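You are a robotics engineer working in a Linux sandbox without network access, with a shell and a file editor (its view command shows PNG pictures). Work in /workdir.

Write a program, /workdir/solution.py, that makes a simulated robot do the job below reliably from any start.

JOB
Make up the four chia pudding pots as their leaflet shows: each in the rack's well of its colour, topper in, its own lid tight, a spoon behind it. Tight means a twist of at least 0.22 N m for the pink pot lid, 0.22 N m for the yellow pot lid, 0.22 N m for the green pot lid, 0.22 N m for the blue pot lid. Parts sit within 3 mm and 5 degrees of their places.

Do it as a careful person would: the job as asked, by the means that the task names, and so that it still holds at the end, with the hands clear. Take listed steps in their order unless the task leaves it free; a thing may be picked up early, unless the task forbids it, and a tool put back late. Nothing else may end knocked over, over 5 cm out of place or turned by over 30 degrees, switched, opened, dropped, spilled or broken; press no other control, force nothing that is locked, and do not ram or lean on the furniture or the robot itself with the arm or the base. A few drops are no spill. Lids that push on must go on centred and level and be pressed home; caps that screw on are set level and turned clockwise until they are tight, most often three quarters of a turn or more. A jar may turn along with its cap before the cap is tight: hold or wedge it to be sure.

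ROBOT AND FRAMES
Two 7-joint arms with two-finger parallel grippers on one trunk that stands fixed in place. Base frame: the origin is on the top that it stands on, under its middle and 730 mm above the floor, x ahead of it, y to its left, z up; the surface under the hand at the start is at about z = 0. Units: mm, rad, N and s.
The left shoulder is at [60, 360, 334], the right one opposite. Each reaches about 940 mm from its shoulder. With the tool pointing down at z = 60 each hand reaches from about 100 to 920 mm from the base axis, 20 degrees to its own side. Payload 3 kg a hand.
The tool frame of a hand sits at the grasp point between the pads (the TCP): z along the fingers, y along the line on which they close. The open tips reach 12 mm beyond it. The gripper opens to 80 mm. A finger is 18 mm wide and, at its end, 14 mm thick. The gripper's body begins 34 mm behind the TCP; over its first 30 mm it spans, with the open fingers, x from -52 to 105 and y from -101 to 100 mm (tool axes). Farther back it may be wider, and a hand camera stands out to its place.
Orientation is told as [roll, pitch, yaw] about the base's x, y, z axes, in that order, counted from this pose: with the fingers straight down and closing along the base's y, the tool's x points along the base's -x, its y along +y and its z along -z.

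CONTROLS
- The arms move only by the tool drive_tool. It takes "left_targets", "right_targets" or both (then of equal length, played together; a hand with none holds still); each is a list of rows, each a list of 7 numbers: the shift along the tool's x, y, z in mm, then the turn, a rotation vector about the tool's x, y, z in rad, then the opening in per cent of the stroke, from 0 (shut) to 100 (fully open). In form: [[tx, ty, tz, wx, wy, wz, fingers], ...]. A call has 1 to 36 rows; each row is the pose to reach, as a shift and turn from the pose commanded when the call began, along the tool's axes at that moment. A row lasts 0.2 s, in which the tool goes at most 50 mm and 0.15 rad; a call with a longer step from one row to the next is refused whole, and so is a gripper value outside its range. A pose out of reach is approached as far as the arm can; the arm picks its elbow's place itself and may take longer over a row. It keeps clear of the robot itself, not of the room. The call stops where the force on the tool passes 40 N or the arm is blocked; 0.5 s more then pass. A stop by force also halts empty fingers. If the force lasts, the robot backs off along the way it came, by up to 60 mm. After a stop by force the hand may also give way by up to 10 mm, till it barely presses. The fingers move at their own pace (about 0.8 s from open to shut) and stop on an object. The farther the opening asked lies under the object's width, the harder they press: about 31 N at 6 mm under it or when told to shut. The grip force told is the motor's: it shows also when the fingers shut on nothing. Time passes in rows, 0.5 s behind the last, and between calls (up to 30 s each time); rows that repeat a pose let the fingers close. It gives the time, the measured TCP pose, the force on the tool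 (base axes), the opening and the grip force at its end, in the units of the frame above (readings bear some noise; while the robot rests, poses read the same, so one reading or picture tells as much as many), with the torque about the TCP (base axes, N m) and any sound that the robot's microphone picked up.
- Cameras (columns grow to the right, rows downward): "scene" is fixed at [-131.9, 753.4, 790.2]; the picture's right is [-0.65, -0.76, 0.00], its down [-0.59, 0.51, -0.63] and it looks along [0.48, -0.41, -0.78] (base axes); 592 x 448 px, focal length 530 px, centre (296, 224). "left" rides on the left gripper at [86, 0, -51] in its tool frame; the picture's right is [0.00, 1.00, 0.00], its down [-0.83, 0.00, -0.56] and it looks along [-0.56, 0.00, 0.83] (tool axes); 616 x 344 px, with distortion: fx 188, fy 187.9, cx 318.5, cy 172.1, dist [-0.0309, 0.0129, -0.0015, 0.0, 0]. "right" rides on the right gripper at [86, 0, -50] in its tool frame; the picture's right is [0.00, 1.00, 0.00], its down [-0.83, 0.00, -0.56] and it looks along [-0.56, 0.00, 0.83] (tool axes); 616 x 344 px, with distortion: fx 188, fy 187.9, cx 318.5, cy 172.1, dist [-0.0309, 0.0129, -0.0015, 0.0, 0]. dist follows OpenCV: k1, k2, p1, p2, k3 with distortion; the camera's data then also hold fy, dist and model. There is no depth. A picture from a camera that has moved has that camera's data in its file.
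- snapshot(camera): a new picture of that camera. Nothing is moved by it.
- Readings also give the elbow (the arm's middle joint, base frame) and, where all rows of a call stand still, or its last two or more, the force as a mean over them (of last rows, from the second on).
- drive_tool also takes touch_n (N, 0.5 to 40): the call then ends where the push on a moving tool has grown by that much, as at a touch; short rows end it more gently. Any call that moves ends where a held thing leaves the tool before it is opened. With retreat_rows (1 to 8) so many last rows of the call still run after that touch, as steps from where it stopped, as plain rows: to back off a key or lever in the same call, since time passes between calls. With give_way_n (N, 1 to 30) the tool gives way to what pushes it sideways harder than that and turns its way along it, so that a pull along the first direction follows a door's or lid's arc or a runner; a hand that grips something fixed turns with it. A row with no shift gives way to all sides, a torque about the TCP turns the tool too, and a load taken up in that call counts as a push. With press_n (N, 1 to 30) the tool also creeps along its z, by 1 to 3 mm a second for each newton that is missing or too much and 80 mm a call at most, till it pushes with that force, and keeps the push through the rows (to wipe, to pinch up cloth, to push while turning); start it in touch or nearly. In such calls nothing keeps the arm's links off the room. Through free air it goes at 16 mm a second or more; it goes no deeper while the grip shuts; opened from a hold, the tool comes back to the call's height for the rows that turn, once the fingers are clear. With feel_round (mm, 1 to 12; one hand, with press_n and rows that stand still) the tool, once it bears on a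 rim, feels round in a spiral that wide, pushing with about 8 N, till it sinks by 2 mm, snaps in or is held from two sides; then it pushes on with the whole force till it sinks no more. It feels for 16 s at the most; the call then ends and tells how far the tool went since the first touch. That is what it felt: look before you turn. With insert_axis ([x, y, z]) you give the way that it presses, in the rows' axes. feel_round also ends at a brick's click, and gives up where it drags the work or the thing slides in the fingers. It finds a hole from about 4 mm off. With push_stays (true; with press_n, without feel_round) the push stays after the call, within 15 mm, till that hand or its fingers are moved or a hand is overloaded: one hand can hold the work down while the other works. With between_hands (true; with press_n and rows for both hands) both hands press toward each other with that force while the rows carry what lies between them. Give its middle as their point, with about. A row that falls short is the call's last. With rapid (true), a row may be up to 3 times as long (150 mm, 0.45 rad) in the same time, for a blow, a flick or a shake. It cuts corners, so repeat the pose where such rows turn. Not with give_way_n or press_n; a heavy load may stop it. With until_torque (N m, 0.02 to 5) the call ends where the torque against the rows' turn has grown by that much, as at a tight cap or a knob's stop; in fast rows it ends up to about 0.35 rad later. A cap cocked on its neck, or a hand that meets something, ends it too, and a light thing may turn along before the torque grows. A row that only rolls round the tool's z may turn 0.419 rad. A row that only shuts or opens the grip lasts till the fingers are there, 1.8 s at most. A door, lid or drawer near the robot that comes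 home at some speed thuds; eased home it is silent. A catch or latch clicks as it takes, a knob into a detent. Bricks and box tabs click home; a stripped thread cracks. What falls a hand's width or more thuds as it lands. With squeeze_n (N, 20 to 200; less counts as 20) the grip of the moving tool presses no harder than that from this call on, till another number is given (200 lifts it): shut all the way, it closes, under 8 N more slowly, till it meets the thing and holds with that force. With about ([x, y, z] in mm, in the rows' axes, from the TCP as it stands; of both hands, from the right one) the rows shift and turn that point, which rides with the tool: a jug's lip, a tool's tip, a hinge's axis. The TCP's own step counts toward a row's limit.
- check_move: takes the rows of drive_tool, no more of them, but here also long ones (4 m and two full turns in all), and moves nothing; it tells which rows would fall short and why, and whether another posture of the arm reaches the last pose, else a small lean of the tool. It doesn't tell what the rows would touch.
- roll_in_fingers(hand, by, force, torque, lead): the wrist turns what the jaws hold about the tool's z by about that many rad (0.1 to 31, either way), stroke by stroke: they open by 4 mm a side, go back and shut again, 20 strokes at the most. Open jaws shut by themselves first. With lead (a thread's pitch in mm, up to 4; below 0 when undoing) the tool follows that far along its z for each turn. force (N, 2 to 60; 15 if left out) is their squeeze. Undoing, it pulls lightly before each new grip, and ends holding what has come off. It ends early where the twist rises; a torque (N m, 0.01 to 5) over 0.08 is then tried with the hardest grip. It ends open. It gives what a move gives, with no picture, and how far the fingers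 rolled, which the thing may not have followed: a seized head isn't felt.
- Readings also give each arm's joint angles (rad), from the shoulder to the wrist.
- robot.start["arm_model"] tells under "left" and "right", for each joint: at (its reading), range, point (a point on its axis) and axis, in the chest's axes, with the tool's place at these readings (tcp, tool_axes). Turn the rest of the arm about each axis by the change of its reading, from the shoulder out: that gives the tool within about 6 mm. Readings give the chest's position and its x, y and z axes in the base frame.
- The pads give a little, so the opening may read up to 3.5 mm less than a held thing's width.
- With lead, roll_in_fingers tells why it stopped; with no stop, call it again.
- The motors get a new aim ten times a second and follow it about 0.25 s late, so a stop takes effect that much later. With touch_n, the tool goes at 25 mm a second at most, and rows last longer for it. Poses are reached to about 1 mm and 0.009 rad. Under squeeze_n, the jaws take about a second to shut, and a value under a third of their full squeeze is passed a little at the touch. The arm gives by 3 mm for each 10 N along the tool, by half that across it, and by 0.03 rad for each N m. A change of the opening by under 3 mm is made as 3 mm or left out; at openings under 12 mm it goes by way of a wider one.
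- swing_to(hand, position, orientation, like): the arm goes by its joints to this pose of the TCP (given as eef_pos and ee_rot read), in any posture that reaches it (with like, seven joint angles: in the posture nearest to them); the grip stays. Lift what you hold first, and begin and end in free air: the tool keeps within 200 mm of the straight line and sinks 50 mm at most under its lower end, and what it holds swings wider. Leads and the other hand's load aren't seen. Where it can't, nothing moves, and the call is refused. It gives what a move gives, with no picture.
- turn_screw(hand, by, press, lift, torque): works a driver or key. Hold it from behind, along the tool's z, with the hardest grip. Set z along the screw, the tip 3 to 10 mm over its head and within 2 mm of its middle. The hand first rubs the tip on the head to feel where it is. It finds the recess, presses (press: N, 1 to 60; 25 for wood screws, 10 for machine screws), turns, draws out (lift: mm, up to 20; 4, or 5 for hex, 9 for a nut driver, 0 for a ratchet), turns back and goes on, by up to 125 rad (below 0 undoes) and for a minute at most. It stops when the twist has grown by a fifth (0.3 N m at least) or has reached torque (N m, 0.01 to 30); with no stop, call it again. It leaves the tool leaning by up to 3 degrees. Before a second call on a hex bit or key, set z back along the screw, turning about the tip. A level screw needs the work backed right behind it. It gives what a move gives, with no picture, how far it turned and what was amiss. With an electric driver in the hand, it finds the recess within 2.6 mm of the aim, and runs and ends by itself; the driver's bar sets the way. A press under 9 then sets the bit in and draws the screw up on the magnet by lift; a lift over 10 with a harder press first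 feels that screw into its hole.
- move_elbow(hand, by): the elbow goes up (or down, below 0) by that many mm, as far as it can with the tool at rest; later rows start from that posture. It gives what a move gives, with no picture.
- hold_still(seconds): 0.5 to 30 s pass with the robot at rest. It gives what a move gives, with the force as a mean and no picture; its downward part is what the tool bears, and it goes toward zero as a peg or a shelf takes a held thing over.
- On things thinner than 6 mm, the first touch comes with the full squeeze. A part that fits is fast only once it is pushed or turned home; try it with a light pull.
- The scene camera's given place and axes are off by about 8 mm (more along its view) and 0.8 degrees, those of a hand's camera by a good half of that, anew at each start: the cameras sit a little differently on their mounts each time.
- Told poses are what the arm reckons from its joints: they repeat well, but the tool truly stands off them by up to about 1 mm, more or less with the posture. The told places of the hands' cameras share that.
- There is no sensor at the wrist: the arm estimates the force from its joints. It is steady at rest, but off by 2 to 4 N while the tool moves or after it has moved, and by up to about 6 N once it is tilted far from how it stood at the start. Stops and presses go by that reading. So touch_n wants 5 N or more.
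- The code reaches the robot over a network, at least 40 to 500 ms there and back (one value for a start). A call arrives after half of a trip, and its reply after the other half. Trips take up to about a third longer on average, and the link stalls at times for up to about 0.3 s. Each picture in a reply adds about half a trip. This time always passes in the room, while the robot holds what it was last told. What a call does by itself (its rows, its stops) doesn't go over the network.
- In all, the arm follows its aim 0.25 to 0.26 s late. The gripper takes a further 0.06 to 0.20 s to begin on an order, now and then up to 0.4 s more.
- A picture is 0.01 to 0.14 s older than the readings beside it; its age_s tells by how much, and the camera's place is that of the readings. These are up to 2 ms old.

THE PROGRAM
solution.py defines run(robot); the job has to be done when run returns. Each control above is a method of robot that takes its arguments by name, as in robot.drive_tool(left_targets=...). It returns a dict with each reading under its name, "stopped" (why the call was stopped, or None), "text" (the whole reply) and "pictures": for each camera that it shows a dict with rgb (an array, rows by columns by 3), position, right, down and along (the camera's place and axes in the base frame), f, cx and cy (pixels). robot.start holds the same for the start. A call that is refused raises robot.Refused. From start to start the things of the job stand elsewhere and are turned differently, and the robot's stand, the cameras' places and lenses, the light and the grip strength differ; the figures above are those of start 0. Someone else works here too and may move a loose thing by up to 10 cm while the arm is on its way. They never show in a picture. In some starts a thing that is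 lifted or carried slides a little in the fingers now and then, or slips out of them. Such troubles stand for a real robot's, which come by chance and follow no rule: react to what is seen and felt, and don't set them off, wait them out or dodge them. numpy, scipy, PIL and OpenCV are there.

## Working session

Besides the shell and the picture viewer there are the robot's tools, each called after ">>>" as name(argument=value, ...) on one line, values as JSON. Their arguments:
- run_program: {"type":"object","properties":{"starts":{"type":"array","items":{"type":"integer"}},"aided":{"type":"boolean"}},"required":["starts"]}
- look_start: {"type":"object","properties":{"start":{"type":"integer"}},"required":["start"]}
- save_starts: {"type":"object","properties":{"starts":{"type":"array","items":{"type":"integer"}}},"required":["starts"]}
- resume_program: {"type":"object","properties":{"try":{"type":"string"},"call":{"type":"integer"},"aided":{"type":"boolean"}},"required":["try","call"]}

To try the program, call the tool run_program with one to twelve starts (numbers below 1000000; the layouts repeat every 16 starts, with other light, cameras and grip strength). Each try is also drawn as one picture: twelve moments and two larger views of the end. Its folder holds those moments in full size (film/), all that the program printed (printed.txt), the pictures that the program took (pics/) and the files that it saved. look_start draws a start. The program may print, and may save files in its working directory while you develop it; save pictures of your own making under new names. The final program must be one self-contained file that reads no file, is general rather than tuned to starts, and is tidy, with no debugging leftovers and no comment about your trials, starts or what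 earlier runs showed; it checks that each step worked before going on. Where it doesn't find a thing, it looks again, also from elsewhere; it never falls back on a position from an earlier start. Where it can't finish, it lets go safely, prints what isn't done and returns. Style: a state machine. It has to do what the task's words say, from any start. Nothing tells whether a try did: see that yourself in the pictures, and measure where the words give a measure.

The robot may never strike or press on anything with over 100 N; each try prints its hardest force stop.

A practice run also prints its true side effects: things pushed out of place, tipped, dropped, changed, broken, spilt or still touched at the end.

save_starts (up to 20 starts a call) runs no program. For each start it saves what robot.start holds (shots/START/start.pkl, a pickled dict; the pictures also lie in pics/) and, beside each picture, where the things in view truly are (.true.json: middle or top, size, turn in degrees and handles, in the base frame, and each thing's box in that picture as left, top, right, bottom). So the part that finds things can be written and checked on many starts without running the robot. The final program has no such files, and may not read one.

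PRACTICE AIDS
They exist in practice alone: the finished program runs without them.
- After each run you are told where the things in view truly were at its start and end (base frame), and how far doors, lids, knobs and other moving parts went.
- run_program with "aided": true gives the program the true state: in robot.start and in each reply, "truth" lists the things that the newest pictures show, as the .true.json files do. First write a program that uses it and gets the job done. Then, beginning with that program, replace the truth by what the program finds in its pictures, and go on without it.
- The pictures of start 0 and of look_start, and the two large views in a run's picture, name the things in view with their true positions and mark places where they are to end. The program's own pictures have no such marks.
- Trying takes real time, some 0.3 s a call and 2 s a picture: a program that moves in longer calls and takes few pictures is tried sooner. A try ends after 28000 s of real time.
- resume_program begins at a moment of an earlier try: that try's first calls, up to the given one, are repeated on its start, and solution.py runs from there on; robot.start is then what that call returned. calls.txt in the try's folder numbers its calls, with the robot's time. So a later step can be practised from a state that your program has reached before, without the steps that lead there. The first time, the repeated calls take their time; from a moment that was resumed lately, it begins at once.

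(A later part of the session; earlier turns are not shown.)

```bash
cd /workdir; sed -n 381,720p src/f_job.py
```

```text
    def check_load(self):
        if not self.holding():
            raise Trouble(f"the {self.load.part.name} has left the fingers")

    # -- Putting it in place ------------------------------------------------------------------

    def measure_load(self, picture):
        """See how the part lies in the fingers by now."""
        load = self.load
        place, axes = picture.tool_place + picture.tool_axes @ load.place, picture.tool_axes @ load.axes
        frame = picture.tool_axes @ attitude(0, load.lean).T
        fits = [fit_shape(load.part.outline, [picture], start, axes, load.part.play, (8, 5, 3, 2), frame)
                for start in place - np.outer((0, 5, 10, 15), frame[:, 2])]
        fit = max(fits, key=lambda f: f.support - 0.02 * norm(f.place - place))
        if fit.holds(0.3):
            load.place = picture.tool_axes.T @ (fit.place - picture.tool_place)
            load.axes = picture.tool_axes.T @ fit.axes
        picture.hide(picture.tool_place + load.points() @ picture.tool_axes.T)

    def shows_rack(self, picture):
        """Whether a picture bears out the rack's pose. The more edges it shows, the more it may correct it."""
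        rack = self.room.rack
        fit = fit_shape(rack.outline, [picture], rack.place, rack.axes, vec(4, 4, 1, 0, 0, 0.01), (8, 5, 3, 2))
        shown = fit.holds(0.52) and norm(fit.place - rack.place) < fit.count / 25
        if shown:
            rack.take(fit)
        return shown

    def measure_seat(self, picture, seat):
        """Where a point of the rack is, by the edges round it."""
        rack = self.room.rack
        fit = fit_shape(rack.outline_round(seat, 100), [picture], rack.place, rack.axes, vec(1, 1, 1, 0, 0, 0), (2, 2))
        return fit.place + fit.axes @ seat if fit.holds(0.5, 40) else rack.point(seat)

    def look_past_load(self):
        """Find the rack anew from higher up and aside, where the load hides less of it."""
        arm = self.grip.arm
        yaw, _ = yaw_and_lean(arm.axes)
        lean = max(self.load.lean, 0)
        axes = attitude(yaw, lean)
        points = [at_height(arm.place + 80 * heading(yaw + turn), 170 + norm(self.load.place)) for turn in ASIDE]
        point = min(points, key=lambda p: max(EASY, self.room.cost(arm, [p], axes, arm.width)))
        self.travel(arm, arm.within_reach(point, axes), yaw, lean)
        picture = arm.camera.snap()
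        self.measure_load(picture)
        self.locate_rack([picture])

    def aim(self, doubt):
        """Bring the load over its seat and look. Gives the seat's place and the hand's yaw."""
        arm, load, colour = self.grip.arm, self.load, self.step.colour
        if doubt:
            self.look_past_load()
        for _ in range(4):
            yaw, lean = self.carry_to(self.room.seat_for(load.part, colour)), load.lean
            picture = arm.camera.snap()
            self.measure_load(picture)
            if not doubt and not self.shows_rack(picture):
                return self.aim(doubt=True)
            foot = self.measure_seat(picture, self.room.rack.seat(load.part, colour))
            if norm((load.tool_pose(foot, yaw)[0] - arm.place)[:2]) < 8 and abs(load.lean - lean) < rad(4):
                return foot, yaw
        raise Trouble(f"the {load.part.name} does not keep still in the fingers")

    def short_of(self, foot):
        arm = self.grip.arm
        return (arm.place + arm.axes @ self.load.place - foot)[2]

    def lower_round_part(self, foot, yaw):
        arm, part = self.grip.arm, self.load.part
        point, axes = self.load.tool_pose(foot, yaw)
        arm.settle_at(point + (part.entry - part.seat + 6) * UP, axes)
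        if not arm.feel_to(point - 4 * UP, axes):
            arm.feel_to(point - 12 * UP, axes)
        for _ in range(2):
            self.check_load()
            if self.short_of(foot) < part.tolerance:
                return True
            arm.stay(2, feel_round=3, **arm.pressing(LIGHT_PUSH))
            arm.ease_off()
        return self.short_of(foot) < part.tolerance

    def lower_spoon(self, foot, yaw):
        """Peck for the hole, each time where it most likely is after the misses so far."""
        arm, load, depth = self.grip.arm, self.load, Spoon.entry - Spoon.seat
        offsets = np.array(list(product(np.arange(-6, 6.1, 0.3), np.arange(-4.5, 4.6, 0.3), [0])))
        places, chance = foot + offsets @ rot_z(yaw).T, np.exp(-0.5 * (offsets ** 2) @ vec(0.25, 0.45, 0))
        for _ in range(MOST_PECKS):
            point, axes = load.tool_pose(places[chance.argmax()], yaw)
            arm.settle_at(point + (depth + 4) * UP, axes)
            for push in (5, 10):
                if self.short_of(foot) > 1:
                    arm.feel_to(point, axes, push)
            self.check_load()
            if self.short_of(foot) < Spoon.tolerance:
                return True
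            missed = arm.place + arm.axes @ load.place
            chance *= 1 - 0.8 * np.exp(-((places - missed)[:, :2] ** 2).sum(1) / PECK_AREA)
            arm.move_to(arm.place + 4 * UP)
        return False

    def insert(self):
        arm, part = self.grip.arm, self.load.part
        lower = self.lower_spoon if isinstance(part, Spoon) else self.lower_round_part
        for doubt in (False, True, True):
            if lower(*self.aim(doubt)):
                break
            arm.move_to(arm.place + ABOVE * UP)
        else:
            raise Trouble(f"the {part.name} does not go in")
        self.put_in_rack(part, arm.axes @ self.load.axes)
        self.let_go()
        if not part.is_at(self.look_at([arm.camera.snap()], part)):
            return State.CHECK
        self.step.done = True
        return State.CHOOSE

    def put_in_rack(self, part, axes):
        rack = self.room.rack
        part.place, part.axes = rack.point(rack.seat(part, self.step.colour)), np.eye(3)
        if isinstance(part, Spoon):
            part.stand(at_height(part.place, Pot.seat), axes)
            if part in self.room.comb.spoons:
                self.room.comb.spoons.remove(part)
        rack.filling(type(part), self.step.colour).append(part)
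        if part not in self.room.parts:
            self.room.parts.append(part)

    def let_go(self):
        arm, part = self.grip.arm, self.load.part
        self.load = None
        arm.set_opening(part.width + (27 if isinstance(part, Spoon) else 12))
        away = arm.place - 45 * arm.axes[:, 2] if isinstance(part, Spoon) else arm.place + 20 * UP
        arm.move([(away, arm.axes), (away + 35 * UP, arm.axes)])

    def look_at(self, pictures, part):
        """How a part in the rack sits, or None if it is not there."""
        fits = [fit_shape(part.outline, pictures, part.place + up * UP, part.axes, part.leeway, (8, 5, 3, 2))
                for up in part.rests]
        fit = max(fits, key=lambda f: f.support - 0.005 * norm(f.place - part.place))
        return fit if fit.holds(0.75 * part.least_support) and part.matches(pictures, fit) else None

    # -- Turning a part in its place ------------------------------------------------------------

    def hover_for(self, sweeps, tips, opening):
        """Bring a hand over some fingertips' place, for the first of some sweeps that it can make."""
        for sweep in sweeps[:20]:
            arm, turning = sweep.arm, sweep.poses(tips)
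            self.make_way_for(arm)
            arm.opening = opening
            way = self.room.way_to(arm, sweep.point(tips) + ABOVE * UP, sweep.first, sweep.lean,
                                   after=turning + sweep.poses(tips + 2 * ABOVE * UP)[-1:])
            if way:
                arm.travel(way)
                return sweep
        raise Trouble("no hand can turn it")

    def come_down(self, sweep, tips, part):
        arm, (point, axes) = sweep.arm, sweep.poses(tips)[0]
        arm.settle_at(point + 28 * UP, axes)
        if arm.is_barred(point, axes):
            raise Trouble(f"the fingers met something beside the {part.name}")

    def screw(self, sweep, lid, angle, push, **options):
        """One stroke: grip a lid, push on it, turn it and let go. Gives the reason of an early stop."""
        arm = sweep.arm
        behind = (sweep.first - yaw_and_lean(arm.axes)[0] + 0.2) % math.tau - 0.2
        if behind > 0.05:
            back = replace(sweep, first=sweep.first - behind, last=sweep.first).poses(lid.place + Lid.tips * UP)
            arm.move(back)
            arm.settle_at(*back[-1], shift=1.5)
        arm.close_on(Lid.width, lid.name)
        for part_push in (value for value in PUSH_STEPS if value <= push):
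            arm.stay(3, **arm.pressing(part_push))
        stopped = arm.spin(-angle, **arm.pressing(push), **options)
        lid.place[2] = max(lid.place[2] - THREAD_DEPTH * angle / THREAD_TURN, Lid.seat - THREAD_DEPTH)
        arm.ease_off()
        arm.set_opening(LID_OPENING)
        return stopped

    def tighten(self):
        """Run a lid down its thread, then twist it under a firm push, which keeps the pot from turning along."""
        room, stack = self.room, self.room.rack.stacks[self.step.colour]
        lid = stack[-1]
        sweeps = sweeps_for(room, self.arms.values(), lid.place + (Lid.tips - 2) * UP, LID_OPENING, stack, TURNING_LEANS)
        sweeps.sort(key=lambda s: 0.1 * s.cost + 4 * s.lean + 0.5 * (s.arm in self.parked) - min(s.span, math.pi))
        sweep = self.hover_for(sweeps, lid.place + Lid.tips * UP, LID_OPENING)
        arm = sweep.arm
        fit = self.look_at([arm.camera.snap()], lid)
        if fit is None:
            raise Trouble(f"the {lid.name} is not on its pot")
        lid.place = at_height(fit.place, lid.place[2])
        self.come_down(sweep, lid.place + Lid.tips * UP, lid)
        strokes = math.ceil(RUN_DOWN / min(sweep.span, LONGEST_STROKE))
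        for _ in range(strokes):
            self.screw(sweep, lid, RUN_DOWN / strokes, LIGHT_PUSH if self.step.tries == 1 else MEDIUM_PUSH)
        short = min(sweep.span, FIRM_STROKE)
        snug = any(not self.screw(sweep, lid, short, FIRM_PUSH) for _ in range(3))
        stops = (self.screw(sweep, lid, short, FIRM_PUSH, until_torque=TIGHT_TWIST) for _ in range(4))
        tight = snug and any("the torque" in str(stop) for stop in stops)
        arm.move_to(arm.place + ABOVE * UP)
        fit = self.look_at([arm.camera.snap()], lid)
        if not tight or fit is None or fit.place[2] > Lid.seat - THREAD_DEPTH / 2:
            raise Trouble(f"the {lid.name} has not come down tight")
        self.step.done = True
        return State.CHOOSE

    def turn(self):
        """Take a standing spoon by the faces of its bowl, push it home and turn its hollow toward the pot."""
        room, rack, colour = self.room, self.room.rack, self.step.colour
        spoon = rack.spoons[colour][0]
        for _ in range(3):
            tips, turns = spoon.point(BOWL_TIPS * UP), []
            for free in sweeps_for(room, self.arms.values(), tips, BOWL_OPENING, rack.inside([colour]), [0.0]):
                firsts = spoon.yaw + math.pi * (np.arange(-4, 4) + 0.5)
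                for first in firsts[(firsts <= free.first) & (firsts >= free.last)]:
                    for wanted in (rack.yaw - spoon.yaw) % math.tau - vec(0, math.tau):
                        last = np.clip(first + wanted, free.last, free.first)
                        cost = 0.1 * free.cost + 10 * abs(first + wanted - last) + abs(wanted) + (free.arm in self.parked)
                        turns.append(replace(free, cost=cost, first=first, last=last))
            sweep = self.hover_for(sorted(turns, key=lambda s: s.cost), tips, BOWL_OPENING)
            arm = sweep.arm
            picture = arm.camera.snap()
            if not self.shows_rack(picture):
                self.locate_rack([picture])
                if norm(spoon.point(BOWL_TIPS * UP) - tips) > 5:
                    continue
            hole = self.measure_seat(picture, rack.hole(colour))
            self.come_down(sweep, spoon.point(BOWL_TIPS * UP), spoon)
            arm.close_on(BOWL_THICKNESS, spoon.name)
            turning = sweep.poses(at_height(hole, Pot.seat + BOWL_TIPS))
            if arm.place[2] > turning[0][0][2] + 3:
                arm.move_to(at_height(hole, arm.place[2]))
                arm.feel_to(*turning[0])
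            arm.move([(at_height(point, arm.place[2]), axes) for point, axes in turning])
            spoon.stand(rack.point(at_height(rack.hole(colour), Pot.seat)), rot_z(sweep.last - sweep.first) @ spoon.axes)
            arm.set_opening(BOWL_OPENING)
            arm.move_to(arm.place + ABOVE * UP)
            if abs(wrap(rack.yaw - spoon.yaw)) < rad(2):
                self.step.done = True
                return State.CHOOSE
        raise Trouble("the spoon could not be turned far enough")

    # -- Checking, making good, and the end -----------------------------------------------------

    def audit(self, colour):
        """Look at the uppermost part in a well and at its spoon, and open the steps that do not hold.

        A part that sits askew is loose again where it is. Tells whether none has been lost.
        """
        rack, count = self.room.rack, len(self.room.parts)
        pictures = self.views_of(rack.point((rack.well(colour) + rack.hole(colour)) / 2))
        self.locate_rack(pictures)
        for part in rack.stacks[colour][-1:] + rack.spoons[colour]:
            fit, steps = self.look_at(pictures, part), [s for s in self.steps if s.colour == colour and s.takes(part)]
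            if fit and isinstance(part, Lid):
                part.place[2] = np.clip(fit.place[2], Lid.seat - THREAD_DEPTH, Lid.seat)
                steps[1].done &= fit.place[2] < Lid.seat - THREAD_DEPTH / 2
            if fit and isinstance(part, Spoon) and (fit.place[2] > Pot.seat + 4 or fit.tilt > rad(5)):
                part.take(fit)
                steps[1].done = False
            if part.is_at(fit) or (fit and isinstance(part, Spoon)):
                steps[0].done = True
                continue
            rack.filling(type(part), colour).remove(part)
            for step in steps:
                step.done = False
            if fit and fit.place[2] > part.seat + 1.5:
                part.place = fit.place
            else:
                self.room.parts.remove(part)
        return len(self.room.parts) == count

    def check(self):
        """See whether the step's part is in its place after all, or no longer is."""
        step, rack = self.step, self.room.rack
        if step is None:
            return State.SURVEY
        if self.suspect is not None and self.suspect not in rack.inside():
            self.put_in_rack(self.suspect, self.worker.axes)
        if any(step.takes(part) for part in rack.inside([step.colour])) and self.audit(step.colour):
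            return State.CHOOSE
        return State.SURVEY

    def inspect(self):
        """Look at all four pots once more."""
        rack = self.room.rack
        self.inspections += 1
        colours = sorted(COLOURS, key=lambda colour: norm(rack.point(rack.well(colour)) - self.worker.place))
        none_lost = all([self.audit(colour) for colour in colours if rack.inside([colour])])
        if not self.upcoming():
            return State.FINISH
        return State.CHOOSE if none_lost else State.SURVEY

    def put_back(self):
        """Take the load back to where it came from."""
        grip, load = self.grip, self.load
        hover, over, around = grip.places()
        lean = grip.lean if isinstance(load.part, Spoon) or grip.rights else load.lean
        self.travel(grip.arm, hover, grip.yaw, lean)
        grip.arm.move_to(over)
        grip.arm.feel_to(around - 5 * UP, attitude(grip.yaw, lean))
        self.let_go()
        self.suspect = None

    def release(self):
        """Get the working hand empty and clear."""
        arm = self.worker
        arm.ease_off()
        if self.holding():
            self.put_back()
        else:
            if self.grip and not self.suspect:
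                self.room.barred.append((self.grip.places()[-1], self.grip.axes))
            self.load = None
            arm.set_opening(min(arm.width + 12, FULL_OPENING) if arm.opening == 0 else arm.opening)
            arm.move_to(arm.within_reach(arm.place + ABOVE * UP, arm.axes))
        return State.CHECK

    def set_down(self):
        """Lower a load that cannot be taken back onto what is under it."""
        if self.holding():
            self.worker.feel_to(at_height(self.worker.place, 0), self.worker.axes)
            self.let_go()
        self.load = None
        return State.SURVEY

    def finish(self):
        left = [step.text for step in self.steps if not step.done]
        print("Not done: " + "; ".join(left) if left else "All four pots are made up.")
        side = self.worker.side if self.worker else "left"
        self.view_from(*min((view for view in SURVEY_VIEWS if view[0] == side),
                            key=lambda view: abs(view[2] - self.room.rack.place[1])))
        return State.END


def run(robot):
    Job(robot).run()
```

```bash
cd /workdir; cat src/a_geom.py src/b_arm.py
```

```text
"""Make up four chia pudding pots: pots into the rack, toppers in, lids tight, spoons behind.

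Units are mm, rad and N, in the robot's base frame. A hand's orientation is given as a yaw about
the vertical and a lean about its closing axis (above 0 the fingers point to the camera's side).
"""
import copy
import math
from dataclasses import dataclass, replace
from enum import Enum, auto
from itertools import islice, product

import cv2
import numpy as np
from scipy import ndimage
from scipy.spatial import Delaunay
from scipy.spatial.transform import Rotation

rad = math.radians
UP = np.array([0.0, 0.0, 1.0])
FINGERS_DOWN = np.diag([-1.0, 1.0, -1.0])


class Trouble(Exception):
    """A step did not work; the text says how."""


# ---------------------------------------------------------------------------------------------
# Geometry
# ---------------------------------------------------------------------------------------------

def vec(*values):
    return np.array(values, float)


def at_height(point, z):
    return vec(point[0], point[1], z)


def norm(v):
    return float(np.linalg.norm(v))


def unit(v):
    return v / max(norm(v), 1e-9)


def wrap(angle):
    return (angle + math.pi) % math.tau - math.pi


def ramp(value, middle, width):
    return np.clip((value - middle) / width + 0.5, 0, 1)


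def heading(angle):
    return vec(math.cos(angle), math.sin(angle), 0.0)


def rot_z(a):
    c, s = math.cos(a), math.sin(a)
    return np.array([[c, -s, 0], [s, c, 0], [0, 0, 1]])


def rot_y(a):
    c, s = math.cos(a), math.sin(a)
    return np.array([[c, 0, s], [0, 1, 0], [-s, 0, c]])


def rot_vec(w):
    return Rotation.from_rotvec(w).as_matrix()


def turn_between(a, b):
    """The rotation vector, in the axes of a, that turns orientation a into b."""
    return Rotation.from_matrix(a.T @ b).as_rotvec()


def attitude(yaw, lean=0.0):
    return rot_z(yaw) @ rot_y(lean) @ FINGERS_DOWN


def yaw_of(axes, axis=0):
    return math.atan2(axes[1, axis], axes[0, axis])


def yaw_and_lean(axes):
    yaw = math.atan2(-axes[0, 1], axes[1, 1])
    return yaw, math.atan2(-axes[:, 2] @ heading(yaw), -axes[2, 2])


# ---------------------------------------------------------------------------------------------
# Arms
# ---------------------------------------------------------------------------------------------

UPPER_ARM, FOREARM, FOREARM_BEND = 326.6, 392.8, 0.2116
WRIST_TO_TCP, WRIST_OFFSET = 207.0, 88.0
WRIST_NEAREST, WRIST_FARTHEST, ELBOW_ROOM, MOST_INTRUSION = 209.0, 705.0, 340.0, 140.0
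ROLL_RANGE = (-3.45, 1.9)
HOME_BEARING, HOME_JOINTS = rad(60), [-1.05, -0.8, 0.0, 2.6, 0.0, 1.35, 0.0]
ROW_SHIFT, ROW_TURN, ROWS_PER_CALL = 40.0, 0.13, 36
FULL_OPENING, TOUCH, STIFFNESS = 80.0, 7.0, 2.6

# A finger in two parts, as corners (outward from the pad's face, along the tool's z).
FINGER_PARTS = (((0, 13), (15, 13), (0, -10), (15, -10)), ((3, -8), (16, -6), (28, -21), (28, -37), (12, -37)))


def straight(start, end, shift=ROW_SHIFT):
    """The poses, a row apart, that lead from one (point, axes) pose to another."""
    (p0, a0), (p1, a1) = start, end
    w = turn_between(a0, a1)
    n = max(1, math.ceil(norm(p1 - p0) / shift), math.ceil(norm(w) / ROW_TURN))
    return [(p0 + (p1 - p0) * k / n, a0 @ rot_vec(w * k / n)) for k in range(1, n + 1)]


class Arm:
    """One arm: its last readings, what it can reach, and its moves."""

    def __init__(self, robot, side):
        self.robot, self.side = robot, side
        self.readings = robot.start
        self.shoulder = vec(*robot.start["chest position"]) + robot.start["arm_model"][side]["point"][0]
        self.outward = 1 if side == "left" else -1
        self.home = at_height(self.shoulder + 320 * heading(self.outward * HOME_BEARING), 400)
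        self.opening = self.width
        self.camera = Camera(self)

    def read(self, name):
        return np.array(self.readings[f"{self.side}_{name}"], float)

    @property
    def place(self):
        return self.read("eef_pos")

    @property
    def axes(self):
        return Rotation.from_euler("xyz", self.read("ee_rot")).as_matrix() @ FINGERS_DOWN

    @property
    def pose(self):
        return self.place, self.axes

    @property
    def width(self):
        return float(self.read("grip_width"))

    @property
    def force(self):
        return self.read("ft_force")

    def bearing(self, point):
        return math.atan2(point[1] - self.shoulder[1], point[0] - self.shoulder[0])

    def radius(self, point):
        return norm(point[:2] - self.shoulder[:2])

    def swivel(self, point, yaw):
        """The yaw relative to the arm's bearing, on the turn that the last joint can make."""
        middle = self.outward * sum(ROLL_RANGE) / 2
        return middle + wrap(yaw - self.bearing(point) - middle)

    def margin(self, point, axes):
        """How far inside the reach a pose lies with the elbow up, in mm; below 0 it is outside."""
        along = axes[:, 2]
        flange = point - WRIST_TO_TCP * along - self.shoulder
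        forearm = ahead = unit(at_height(flange, 0))
        for _ in range(4):
            offset = unit(forearm - (forearm @ along) * along)
            offset *= math.copysign(1, offset @ np.cross(along, np.cross(UP, ahead)))
            wrist = flange - WRIST_OFFSET * offset
            span = norm(wrist)
            cosine = (FOREARM ** 2 + span ** 2 - UPPER_ARM ** 2) / (2 * FOREARM * span)
            dip = math.acos(np.clip(cosine, -1, 1)) - FOREARM_BEND - math.asin(wrist[2] / span)
            forearm = math.cos(dip) * unit(at_height(wrist, 0)) - math.sin(dip) * UP
        roll = self.outward * math.atan2(-offset @ axes[:, 1], -offset @ axes[:, 0])
        middle, half = sum(ROLL_RANGE) / 2, (ROLL_RANGE[1] - ROLL_RANGE[0]) / 2
        bend = math.atan2(forearm @ offset, forearm @ along)
        return min(span - WRIST_NEAREST, WRIST_FARTHEST - span, MOST_INTRUSION - self.intrusion(point, axes),
                   100 * (half - abs(wrap(roll - middle))), 100 * (bend + 0.4), 100 * (2.95 - bend))

    def intrusion(self, point, axes):
        """How far the wrist is inside the room that is best left to the other arm's shoulder."""
        wrist = point - WRIST_TO_TCP * axes[:, 2]
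        return max(0.0, ELBOW_ROOM - norm((wrist - self.shoulder * (1, -1, 1))[:2]))

    def within_reach(self, point, axes):
        """The point, moved along its radius toward the middle of the reach as far as needed."""
        step = heading(self.bearing(point)) * math.copysign(6, 500 - self.radius(point))
        tries = [point + k * step for k in range(40)]
        return next((moved for moved in tries if self.margin(moved, axes) > 4), point)

    def arc(self, start, point, yaw, lean, height, lane):
        """Poses that lead from a pose up to a height, round the shoulder, and down to a point.

        With a lane the hand goes to that x first, and keeps to it while it crosses and turns.
        """
        place, (yaw0, lean0) = start[0], yaw_and_lean(start[1])
        swivel0 = self.swivel(place, yaw0)
        if norm(place - self.place) < 1:
            roll = self.outward * self.read("joint angles")[6]
            swivel0 = roll + wrap(swivel0 - roll)
        first = vec(self.bearing(place), self.radius(place), max(height, place[2]), swivel0, lean0)
        last = vec(self.bearing(point), self.radius(point), max(height, point[2]), self.swivel(point, yaw), lean)
        level = []
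        for share in np.linspace(0, 1, 41):
            bearing, radius, z, swivel, tilt = first + (last - first) * (ramp(share, 0.5, 0.6) if lane else share)
            axes = attitude(bearing + swivel, tilt)
            passed = at_height(self.shoulder + radius * heading(bearing), z)
            if lane:
                passed[0] += (lane - passed[0]) * min(1.0, 5 * share, 5 * (1 - share))
            level.append((self.within_reach(passed, axes), axes))
        across = level[:1]
        for pose, following in zip(level[1:], level[2:] + [None]):
            if following is None or len(straight(across[-1], following)) > 1:
                across += straight(across[-1], pose)
        return straight(start, level[0]), across[1:], straight(level[-1], (point, attitude(yaw, lean)))

    def rows(self, poses):
        """Poses as rows, whose turns run on smoothly beyond half a turn."""
        place, axes = self.pose
        percent = float(np.clip(100 * self.opening / FULL_OPENING, 0, 100))
        rows, last = [], np.zeros(3)
        for point, turned in poses:
            turn = turn_between(axes, turned)
            last = min((turn + k * math.tau * unit(turn) for k in (0, -1, 1)), key=lambda w: norm(w - last))
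            rows.append([*map(float, axes.T @ (point - place)), *map(float, last), percent])
        return {f"{self.side}_targets": rows}

    def can_follow(self, before, way, after):
        some = way[::-math.ceil(len(way) / (ROWS_PER_CALL - len(before) - len(after)))][::-1]
        return "fall short" not in self.robot.check_move(**self.rows([*before, *some, *after]))["text"]

    def send(self, poses, **options):
        self.readings = self.robot.drive_tool(**self.rows(poses), **options)
        return self.readings["stopped"]

    def follow(self, poses, **options):
        """Go through (point, axes) poses. Gives the reason if the arm was stopped on the way."""
        left = poses[:1] + [row for pair in zip(poses, poses[1:]) for row in straight(*pair)] + poses[-1:]
        while left:
            rows = straight(self.pose, left[0]) + left[1:]
            rows, left = rows[:ROWS_PER_CALL], rows[ROWS_PER_CALL:]
            stopped = self.send(rows, **options)
            if not stopped and not self.is_at(*rows[-1], 6, 0.08):
                stopped = self.send(straight(self.pose, rows[-1]) + rows[-1:], **options)
            if stopped:
                return stopped
            if not self.is_at(*rows[-1], 6, 0.08):
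                raise Trouble(f"the {self.side} arm cannot go on")
        return None

    def is_at(self, point, axes, shift, turn):
        return norm((self.place - point) * (1, 1, 0.5)) < shift and norm(turn_between(self.axes, axes)) < turn

    def move(self, poses):
        stopped = self.follow(poses)
        if stopped:
            raise Trouble(f"the {self.side} arm was stopped on its way ({stopped})")

    def move_to(self, point, axes=None):
        self.move([(point, self.axes if axes is None else axes)])

    def settle_at(self, point, axes, shift=0.5):
        for _ in range(3):
            if not self.is_at(point, axes, shift, 0.016 * shift):
                self.move_to(point, axes)

    def feel_to(self, point, axes, touch=TOUCH):
        """Go gently toward a point. Tells whether something was met on the way."""
        return bool(self.follow(straight(self.pose, (point, axes), 4.5), touch_n=touch))

    def is_barred(self, point, axes, touch=TOUCH):
        """Feel toward a point. Tells whether something is in the way: one touch may be the joints' friction."""
        for _ in range(3):
            last = self.place
            if not self.feel_to(point, axes, touch) or norm(self.place - point) < 2.5:
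                return False
        return norm(self.place - last) < 2 or self.feel_to(point, axes, touch)

    def stay(self, rows, **options):
        return self.send([self.pose] * rows, **options)

    def pressing(self, push):
        """The options of a call in which the tool presses straight down."""
        return {"press_n": push, "insert_axis": [float(value) for value in self.axes.T @ -UP]}

    def ease_off(self):
        """Take back the way by which the arm has given under a downward push."""
        if self.force[2] > 4:
            self.send([(self.place + (self.force[2] - 2) / STIFFNESS * UP, self.axes)] * 2)

    def spin(self, angle, **options):
        """Turn about the vertical through the TCP. Gives the reason if the turn was stopped."""
        place, axes = self.pose
        count = math.ceil(abs(angle) / ROW_TURN)
        return self.send([(place, rot_z(angle * k / count) @ axes) for k in range(1, count + 1)], **options)

    def travel(self, way):
        """Follow a route, and bring the elbow back up if it has wandered to the side."""
        self.move(way)
        if abs(self.read("joint angles")[2]) > 0.3:
            self.readings = self.robot.move_elbow(hand=self.side, by=300)

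    def swing_home(self):
        """Rise and go by the joints to the parking place, into a posture with the elbow up."""
        self.move_to(self.within_reach(at_height(self.place, max(self.place[2], 300)), self.axes))
        self.readings = self.robot.swing_to(hand=self.side, position=self.home.tolist(), like=HOME_JOINTS,
                                            orientation=[0.0, 0.0, self.bearing(self.home)])

    def set_opening(self, opening):
        self.opening = opening
        self.stay(2)

    def close_on(self, width, name):
        self.set_opening(0)
        if abs(self.width - width) > 3:
            raise Trouble(f"the fingers closed to {self.width:.0f} mm instead of on the {name}")
```

```bash
cd /workdir; cat src/c_sight.py; cat exp/trace.py exp/fall.py exp/n2.py lg.sh tr.sh dev/ed.py
```

```text
# ---------------------------------------------------------------------------------------------
# Pictures
# ---------------------------------------------------------------------------------------------

# Hue ranges (degrees) and least strengths of the colours, in the plane of log(R/G) and log(B/G).
HUES = {"pink": (9, 50, 0.22), "yellow": (-100, -71, 0.55), "green": (-170, -110, 0.25),
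        "blue": (105, 160, 0.25), "red": (-14, 9, 0.45), "brown": (-70, -30, 0.17), "rose": (-3, 50, 0.22)}
# Where the wells' floors lie in that plane. Unlike the rack's white, they do not wash out in bright light.
WELL_CHROMA = {"pink": (0.57, 0.22), "green": (-0.55, -0.49), "blue": (-0.43, 0.49)}


def look_up(image, pixels):
    """The image's values at pixels (an array of any shape, by 2), interpolated."""
    flat = pixels.reshape(-1, 2).astype(np.float32)
    padded = np.zeros((len(flat) // 512 + 1, 512, 2), np.float32)
    padded.reshape(-1, 2)[:len(flat)] = flat
    values = cv2.remap(image, padded, None, cv2.INTER_LINEAR, borderMode=cv2.BORDER_REPLICATE)
    return values.reshape(-1, *image.shape[2:])[:len(flat)].reshape(pixels.shape[:-1] + image.shape[2:])


def told_pose(data):
    return vec(*data["position"]), np.array([data["right"], data["down"], data["along"]], float).T


class Camera:
    """A hand's camera: its told seat on the tool, the error of that seat, and its colour cast."""

    def __init__(self, arm):
        self.arm = arm
        place, axes = told_pose(arm.robot.start["pictures"][arm.side])
        self.seat = arm.axes.T @ (place - arm.place), arm.axes.T @ axes
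        self.error = np.zeros(6)
        self.cast = np.zeros(2)

    def snap(self):
        arm = self.arm
        return Picture(self, arm.robot.snapshot(camera=arm.side)["pictures"][arm.side], arm.place, arm.width)


class Picture:
    def __init__(self, camera, data, tool_place, opening):
        self.camera, self.tool_place, self.opening = camera, tool_place, opening
        _, self.told_axes = told_pose(data)
        self.tool_axes = self.told_axes @ camera.seat[1].T
        self.told_place = tool_place + self.tool_axes @ camera.seat[0]
        self.focal = vec(data["f"], data.get("fy", data["f"]))
        self.centre = vec(data["cx"], data["cy"])
        self.distortion = vec(*data.get("dist", np.zeros(5)))
        self.rgb = cv2.GaussianBlur(np.asarray(data["rgb"], np.float32), (0, 0), 0.6)
        self.renew()

    @property
    def eye(self):
        return self.told_place + self.told_axes @ self.camera.error[:3]

    def project(self, points, error=None):
        """Pixels of points; those behind the camera or far to its side land outside the picture."""
        error = self.camera.error if error is None else error
        local = (points - self.told_place - self.told_axes @ error[:3]) @ (self.told_axes @ rot_vec(error[3:]))
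        depth = np.maximum(local[..., 2], np.hypot(local[..., 0], local[..., 1]) / 2.6 + 1e-6)
        x, y = local[..., 0] / depth, local[..., 1] / depth
        k1, k2, p1, p2, k3 = self.distortion
        r2 = x * x + y * y
        gain = 1 + r2 * (k1 + r2 * (k2 + r2 * k3))
        return self.centre + self.focal * np.stack([x * gain + 2 * p1 * x * y + p2 * (r2 + 2 * x * x),
                                                    y * gain + p1 * (r2 + 2 * y * y) + 2 * p2 * x * y], -1)

    def hide(self, points):
        """Leave out of account the part of the picture that a convex body covers."""
        hull = cv2.convexHull(self.project(points).round().astype(np.int32))
        cv2.fillConvexPoly(self.clear, hull, 0)
        cv2.polylines(self.clear, [hull], True, 0, 5 if self.camera.error.any() else 25)

    def renew(self):
        """Begin afresh with the camera as it is now known, leaving out only the hand."""
        self.shades = {}
        self.clear = np.zeros(self.rgb.shape[:2], np.float32)
        self.clear[3:-24, 3:-3] = 1
        for side in (-1, 1):
            for joint in FINGER_PARTS:
                corners = np.array([(x, side * (self.opening / 2 + y), z) for x in (-12, 12) for y, z in joint])
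                self.hide(self.tool_place + corners @ self.tool_axes.T)

    def sample(self, image, points):
        """An image's values at those of some points that are in view."""
        pixels = self.project(points)
        return look_up(image, pixels)[look_up(self.clear, pixels) > 0.9]

    def chroma(self):
        if "chroma" not in self.shades:
            logs = np.log(self.rgb + 4)
            self.shades["chroma"] = logs[..., [0, 2]] - logs[..., [1]] - self.camera.cast.astype(np.float32)
        return self.shades["chroma"]

    def shade(self, name):
        """A map, from 0 to 1, of how well each pixel shows a colour."""
        if name not in self.shades:
            red, blue = np.moveaxis(self.chroma(), -1, 0)
            strength = np.hypot(red, blue)
            if name == "grey":
                shade = 1 - ramp(strength, 0.2, 0.2)
            elif name == "slate":
                shade = ramp(blue - red, -0.05, 0.4) * ramp(-strength, -0.45, 0.2)
            elif name == "light":
                shade = np.log(self.rgb.min(-1) + 4) / math.log(260)
            else:
                low, high, least = HUES[name]
                hue = np.degrees(np.arctan2(blue, red))
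                shade = ramp(hue, low, 6) * ramp(-hue, -high, 6) * ramp(strength, least, 0.12)
            self.shades[name] = shade.astype(np.float32)
        return self.shades[name]

    def edges_near(self, pixels, normals, cue, reach):
        """Along each normal, the way to the edge at which the cue ends, and whether there is one."""
        step, side = 0.5, 4
        ways = np.arange(-reach - step * side, reach + step * (side + 0.5), step)
        probes = pixels[:, None] + normals[:, None] * ways[None, :, None]
        colours = look_up(self.rgb, probes)
        inner, here, outer = slice(None, -2 * side), slice(side, -side), slice(2 * side, None)
        if cue == "white":
            level = colours.min(-1)
            slope = np.maximum(-np.gradient(level, step, axis=1), 0)[:, here]
            gate = ramp(slope / (level.max(1, keepdims=True) + 10), 0.04, 0.04)
            gate *= look_up(self.shade("grey"), probes)[:, 2:-2 * side + 2] * 0.7 + 0.3
        elif cue == "ridge":
            level = colours.min(-1)
            slope = np.maximum(level[:, here] - (level[:, inner] + level[:, outer]) / 2, 0)
            gate = ramp((level[:, here] - np.maximum(level[:, inner], level[:, outer])) / (level[:, here] + 10), 0.02, 0.08)
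            gate *= look_up(self.shade("grey"), probes)[:, here] * 0.7 + 0.3
        else:
            slope = np.linalg.norm(np.gradient(colours, step, axis=1), axis=-1)[:, here]
            if cue == "any":
                gate = ramp(slope / (colours.max((1, 2))[:, None] + 10), 0.05, 0.05)
            else:
                shade = look_up(self.shade(cue), probes)
                gate = np.maximum(shade[:, inner] - shade[:, outer], 0)
        peaks = np.zeros_like(slope)
        peaks[:, 1:-1] = (slope[:, 1:-1] >= slope[:, :-2]) & (slope[:, 1:-1] > slope[:, 2:])
        merit = peaks * gate * np.sqrt(slope) * (1 - 0.5 * (ways[here] / reach) ** 2)
        rows, best = np.arange(len(pixels)), np.clip(merit.argmax(1), 1, merit.shape[1] - 2)
        before, top, after = slope[rows, best - 1], slope[rows, best], slope[rows, best + 1]
        fine = np.clip((after - before) / (2 * (2 * top - before - after) + 1e-6), -0.5, 0.5)
        return ways[here][best] + step * fine, (merit[rows, best] > 0) & (gate[rows, best] > 0.25)


# ---------------------------------------------------------------------------------------------
# Fitting shapes to pictures
# ---------------------------------------------------------------------------------------------

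@dataclass
class Edge:
    """Points of an outline, the way it runs, the side on which its cue is seen, and that cue."""
    points: np.ndarray
    along: np.ndarray
    inward: np.ndarray
    cue: str

    def where(self, keep):
        return Edge(self.points[keep], self.along[keep], self.inward[keep], self.cue)

    def moved(self, shift, axes=np.eye(3)):
        return Edge(self.points @ axes.T + shift, self.along @ axes.T, self.inward @ axes.T, self.cue)


@dataclass
class Fit:
    place: np.ndarray
    axes: np.ndarray
    count: int
    sought: int
    camera_error: np.ndarray

    @property
    def support(self):
        return self.count / max(self.sought, 1)

    def holds(self, support, count=20):
        return self.support >= support and self.count >= count

    @property
    def tilt(self):
        return math.acos(np.clip(self.axes[2, 2], -1, 1))


def trace(outline, picture, place, axes, error, reach):
    """Find a shape's outline near where it is expected: points, pixels found, normals, number sought."""
    points, found, normals, sought = [np.zeros((0, 3))], [np.zeros((0, 2))], [np.zeros((0, 2))], 0
    for edge in outline(axes.T @ (picture.eye - place)):
        pixels, ahead, inside = (picture.project(place + (edge.points + shift) @ axes.T, error)
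                                 for shift in (0, 0.2 * edge.along, 0.2 * edge.inward))
        normal = (ahead - pixels)[:, ::-1] * (1, -1)
        normal /= np.linalg.norm(normal, axis=1, keepdims=True) + 1e-9
        normal *= np.where((normal * (inside - pixels)).sum(1, keepdims=True) > 0, -1, 1)
        seen = look_up(picture.clear, pixels) > 0.5
        if seen.any():
            way, good = picture.edges_near(pixels[seen], normal[seen], edge.cue, reach)
            points.append(edge.points[seen][good])
            found.append((pixels[seen] + way[:, None] * normal[seen])[good])
            normals.append(normal[seen][good])
            sought += seen.sum()
    return np.vstack(points), np.vstack(found), np.vstack(normals), sought


def fit_shape(outline, pictures, place, axes, spread, reaches=(6, 4, 2.5, 2), frame=np.eye(3), calibrate=False):
    """Fit a shape's pose, and on request the camera's error, to the edges in some pictures.

    spread tells how far the shape may be from the guess: along the frame's x, y and z, then in its
    turns about these.
    """
    sigmas = np.concatenate([spread, vec(6, 6, 6, 0.012, 0.012, 0.012) * calibrate])
    free = np.flatnonzero(sigmas)

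    def state(values, picture):
        change = values * sigmas
        return place + frame @ change[:3], rot_vec(frame @ change[3:6]) @ axes, picture.camera.error + change[6:]

    def misses(values):
        parts = []
        for picture, (points, found, normals, _) in zip(pictures, traces):
            at, turned, error = state(values, picture)
            parts.append(((picture.project(at + points @ turned.T, error) - found) * normals).sum(1))
        return np.concatenate(parts)

    values = np.zeros(12)
    for reach in reaches:
        traces = [trace(outline, picture, *state(values, picture), reach) for picture in pictures]
        for scale in (reach / 3, reach / 4, reach / 5):
            miss = misses(values)
            slopes = np.array([(misses(values + 1e-3 * np.eye(12)[k]) - miss) / 1e-3 for k in free])
            weighted = slopes / (1 + (miss / scale) ** 2)
            values[free] -= np.linalg.solve(weighted @ slopes.T + np.eye(len(free)), weighted @ miss + values[free])
    close = int((np.abs(misses(values)) < 0.8).sum())
    at, turned, error = state(values, pictures[-1])
    return Fit(at, turned, close, sum(sought for *_, sought in traces), error)


def search(shape, pictures, centre, half_size, z=0.0, count=4):
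    """The poses, best first, in which a shape's template matches the pictures seen as plans."""
    cell, band, rim = 2.0, 5.0, 190.0 if len(shape.turns) > 1 else 40.0
    xs, ys = (np.arange(-half - rim, half + rim + 1, cell) + middle for half, middle in zip(half_size, centre))
    ground = np.stack([*np.meshgrid(xs, ys, indexing="ij"), np.full((len(xs), len(ys)), z)], -1)
    around = np.stack(np.meshgrid(*[np.arange(-rim, rim + 1, cell)] * 2, indexing="ij"), -1)
    plans, scores = {}, []
    for turn in shape.turns:
        score = 0
        for cue, height, outside in shape.template(*np.moveaxis(around @ rot_z(turn)[:2, :2], -1, 0)):
            if (cue, height) not in plans:
                plans[cue, height] = mean_plan(pictures, cue, ground + height * UP)
            inner, outer = (outside < 0) & (outside > -band), (outside >= 0) & (outside < band)
            score += cv2.filter2D(plans[cue, height], -1, inner / inner.sum() - outer / outer.sum())
        scores.append(score)
    skip = int(rim / cell)
    scores, ground = np.array(scores)[:, skip:-skip, skip:-skip], ground[skip:-skip, skip:-skip]
    best = scores.max(0)
    peaks = np.argwhere((best == ndimage.maximum_filter(best, 15)) & (best > 0.01))
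    peaks = sorted(map(tuple, peaks), key=lambda peak: -best[peak])[:count]
    return [(ground[i, j], rot_z(shape.turns[scores[:, i, j].argmax()])) for i, j in peaks]


def mean_plan(pictures, cue, points):
    """A cue's mean at level points over the pictures that show them, the nearer counting more."""
    total = weights = 0
    for picture in pictures:
        pixels = picture.project(points)
        weight = look_up(picture.clear, pixels) * (300 / np.linalg.norm(points - picture.eye, axis=-1)) ** 2
        total, weights = total + weight * look_up(picture.shade(cue), pixels), weights + weight
    return (total / (weights + 1e-6)).astype(np.float32)



# ---- development only ----
import pickle, time, traceback
np.set_printoptions(precision=1, suppress=True)
SAVED=[]; LOG=open('log.txt','w'); NCALL=[0]; JOB=[None]
def log(*a): print(*a,file=LOG,flush=True)
class Spy:
    def __init__(s,r): s.r=r; s.start=r.start; s.Refused=r.Refused
    def __getattr__(s,n):
        def f(**k):
            NCALL[0]+=1
            out=getattr(s.r,n)(**k)
            if n=='snapshot':
                a=JOB[0].arms[k['camera']]
                SAVED.append(dict(tag=str(JOB[0].step.text if JOB[0].step else 'survey'),side=a.side,pic=out['pictures'][a.side],place=a.place,axes=a.axes,width=a.width,truth=out.get('truth'),error=a.camera.error.copy(),cast=a.camera.cast.copy(),call=NCALL[0]))
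                log('#%d pic %d'%(NCALL[0],len(SAVED)-1))
            elif n=='check_move':
                if 'short' in out['text']: log('#%d check'%NCALL[0],out['text'][:250])
            elif n in('move_elbow','swing_to'):
                log('#%d %s t%.0f'%(NCALL[0],n,out['clock']),out[k['hand']+'_joint angles'],out[k['hand']+'_elbow'],out['stopped'])
            else:
                side='left' if 'left_targets' in k or k.get('hand')=='left' else 'right'; rows=k.get(side+'_targets',[])
                g=lambda x:np.array(out[side+'_'+x],float); ax=Rotation.from_euler('xyz',g('ee_rot')).as_matrix()@FINGERS_DOWN
                o=''.join(' %s=%s'%(x,k[x]) for x in k if 'targets' not in x and x!='insert_axis')
                log('#%d %s%d t%.0f'%(NCALL[0],side[0],len(rows),out['clock']),g('eef_pos'),np.degrees(yaw_and_lean(ax)),'F',g('ft_force'),'Mz %.2f w%.1f'%(g('moment')[2],g('grip_width'))+o,*(['STOP',out['stopped'][:200]] if out['stopped'] else []),*(['SOUND',out[x]] for x in out if 'sound' in x or 'heard' in x))
                if 'feel_round' in k: log('    ',[ (x,out[x]) for x in out if 'feel' in x or 'felt' in x])
            return out
        return f
_pr=print
def print(*a,**k):
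    _pr(*a,**k)
    if 'file' not in k: log('!!',*a)
_fit=fit_shape; FITS=[]
def fit_shape(outline,pictures,place,axes,*a,**k):
    f=_fit(outline,pictures,place,axes,*a,**k)
    n=getattr(getattr(outline,'__self__',None),'name','near')
    if len(pictures)<=2 or f.support>.35: log('   fit',n,f.place,'d',f.place-place,'tilt %.1f sup %.2f n %d'%(math.degrees(f.tilt),f.support,f.count))
    if len(pictures)==1: FITS.append((len(SAVED)-1,n,f.place,f.axes,f.support))
    return f
def _wrap(cls,name,show=None):
    old=getattr(cls,name)
    def new(self,*a,**k):
        if not show: log('==',name,self.step.text if self.step else '')
        r=old(self,*a,**k)
        if show: log('  ',name,show(self,r))
        return r
    setattr(cls,name,new)
for n in ('look_round','stand_up','make_room','lay_down','fetch','insert','tighten','turn','check','release','set_down','inspect','finish'): _wrap(Job,n)
_wrap(Job,'approach',lambda s,r:'%s %s %s cost %.0f yaw %.0f lean %.0f'%((g:=s.grip).arm.side,g.part.name,g.part.place,g.cost,math.degrees(g.yaw),math.degrees(g.lean)) if r else 'NONE')
_wrap(Job,'measure_load',lambda s,r:'%s lean %.1f'%(s.load.place,math.degrees(s.load.lean)))
_wrap(Job,'hover_for',lambda s,w:'%s lean %.0f %.0f -> %.0f'%(w.arm.side,*np.degrees([w.lean,w.first,w.last])))
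_wrap(Job,'look_at',lambda s,f:'None' if f is None else '%s tilt %.1f sup %.2f'%(f.place,math.degrees(f.tilt),f.support))
_wrap(Job,'short_of',lambda s,r:'%.1f'%r)
_wrap(Job,'look_past_load',lambda s,r:'%s'%s.room.rack.place)
_wrap(Job,'aim',lambda s,r:'%s'%r[0])
import io,zlib,base64,enum
STATES={}
class Pk(pickle.Pickler):
    def persistent_id(s,o):
        if isinstance(o,Spy): return 'ROBOT'
        if isinstance(o,State): return 'State.'+o.name
        if isinstance(o,type) and globals().get(o.__name__) is o and o.__module__==Job.__module__: return o.__name__
        if o is JOB[0].refused: return 'REFUSED'
    def reducer_override(s,o):
        if type(o).__module__==Job.__module__ and not isinstance(o,(type,State)): return object.__new__,(type(o),),o.__dict__
        return NotImplemented
def freeze(job):
    for a in job.arms.values(): a.readings={k:v for k,v in a.readings.items() if k not in('pictures','truth','text')}
    c=job.room.clutter; job.room.clutter=np.clip(c,-100,100).round().astype(np.int8)
    b=io.BytesIO(); Pk(b).dump(job); job.room.clutter=c; STATES[NCALL[0]]=base64.b85encode(zlib.compress(b.getvalue())).decode()
_choose=Job.choose
def _ch(self):
    freeze(self); log('STATE',NCALL[0]); return _choose(self)
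Job.choose=_ch
def regrid(c):
    if c.shape!=VOXEL_COUNTS: c=np.concatenate([c[:,:1].repeat(10,1),c],1)
    return c.astype(float)
def thaw(blob,spy):
    class Un(pickle.Unpickler):
        def persistent_load(s,i): return spy if i=='ROBOT' else spy.Refused if i=='REFUSED' else eval(i)
    job=Un(io.BytesIO(zlib.decompress(base64.b85decode(blob)))).load(); job.room.clutter=regrid(job.room.clutter)
    lr=Job.look_round
    def once(self): Job.look_round=lr; return State.CHOOSE
    Job.look_round=once
    return job
def run(robot):
    if 'BLOB' in globals(): NCALL[0]=BLOBCALL; JOB[0]=job=thaw(BLOB,Spy(robot))
    else: JOB[0]=job=Job(Spy(robot))
    try: (globals().get('experiment') or Job.run)(job)
    except Exception: log(traceback.format_exc()); print(traceback.format_exc()[-600:])
    finally:
        pickle.dump(STATES,open('states.pkl','wb')); pickle.dump(SAVED,open('saved.pkl','wb')); pickle.dump(FITS,open('fits.pkl','wb'))
        pickle.dump(dict(rack=(job.room.rack.place,job.room.rack.axes),clutter=job.room.clutter.astype(np.float16),cams={s:(a.camera.error,a.camera.cast) for s,a in job.arms.items()}),open('world.pkl','wb'))

def experiment(job):
    # survey, stand up, then stop at the first CHOOSE after the pot is in
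    Job.look_round=LR
    ch=Job.choose; n=[0]
    def choose(self):
        n[0]+=1
        return State.END if n[0]>NCH else ch(self)
    Job.choose=choose
    for s in job.steps: s.tries=0
    job.surveys=0
    job.run()
LR=Job.look_round; NCH=1
_ch2=Job.choose; NCH=[0]
def _stop(self):
    NCH[0]+=1
    if NCH[0]>2: return State.END
    return _ch2(self)
Job.choose=_stop
#!/bin/bash
# lg.sh rundir [from-pattern]
d=${1:-$(ls -d /workdir/runs/* | tail -1)}
sed -n "/${2:-^STATE}/,\$p" $d/log.txt | grep -v "check\|fit near\| pic \|move_elbow" | awk '/^#/ && !/touch|press|STOP|SOUND/ {next} {print}' | sed 's/STOP stopped in row \([0-9]*\) ([a-z]* hand): the \([a-z]*\) .*/STOP \2/' | cut -c1-${W:-140}
#!/bin/bash
# tr.sh rundir [before] : the log lines that lead to each trouble
grep -v "check\|fit near\|move_elbow" $1/log.txt | awk '/^#/ && !/touch|press|STOP|SOUND| pic / {next} {print}' | sed 's/STOP stopped in row \([0-9]*\) ([a-z]* hand): the \([a-z]*\) .*/STOP \2/' | grep -B${2:-7} "^!!" | cut -c1-${W:-135}
def sub(f,a,b,n=1):
    f={'B':'src/b_arm.py','R':'src/e_room.py','J':'src/f_job.py','S':'src/d_shapes.py','C':'src/c_sight.py','G':'src/a_geom.py','T':'exp/trace.py'}[f]; f='/workdir/'+f
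    s=open(f).read(); assert s.count(a)>=1,(f,a); assert n==0 or s.count(a)==1,('many',f,a); open(f,'w').write(s.replace(a,b))
def between(f,a,b,new):
    """replace from the start of a up to (not including) b"""
    f={'B':'src/b_arm.py','R':'src/e_room.py','J':'src/f_job.py','S':'src/d_shapes.py','C':'src/c_sight.py','G':'src/a_geom.py','T':'exp/trace.py'}[f]; f='/workdir/'+f
    s=open(f).read(); assert s.count(a)==1,(f,a,s.count(a)); i=s.index(a); j=s.index(b,i+1) if b else len(s); open(f,'w').write(s[:i]+new+s[j:])
G,B,C,S,R,J,T='GBCSRJT'
```

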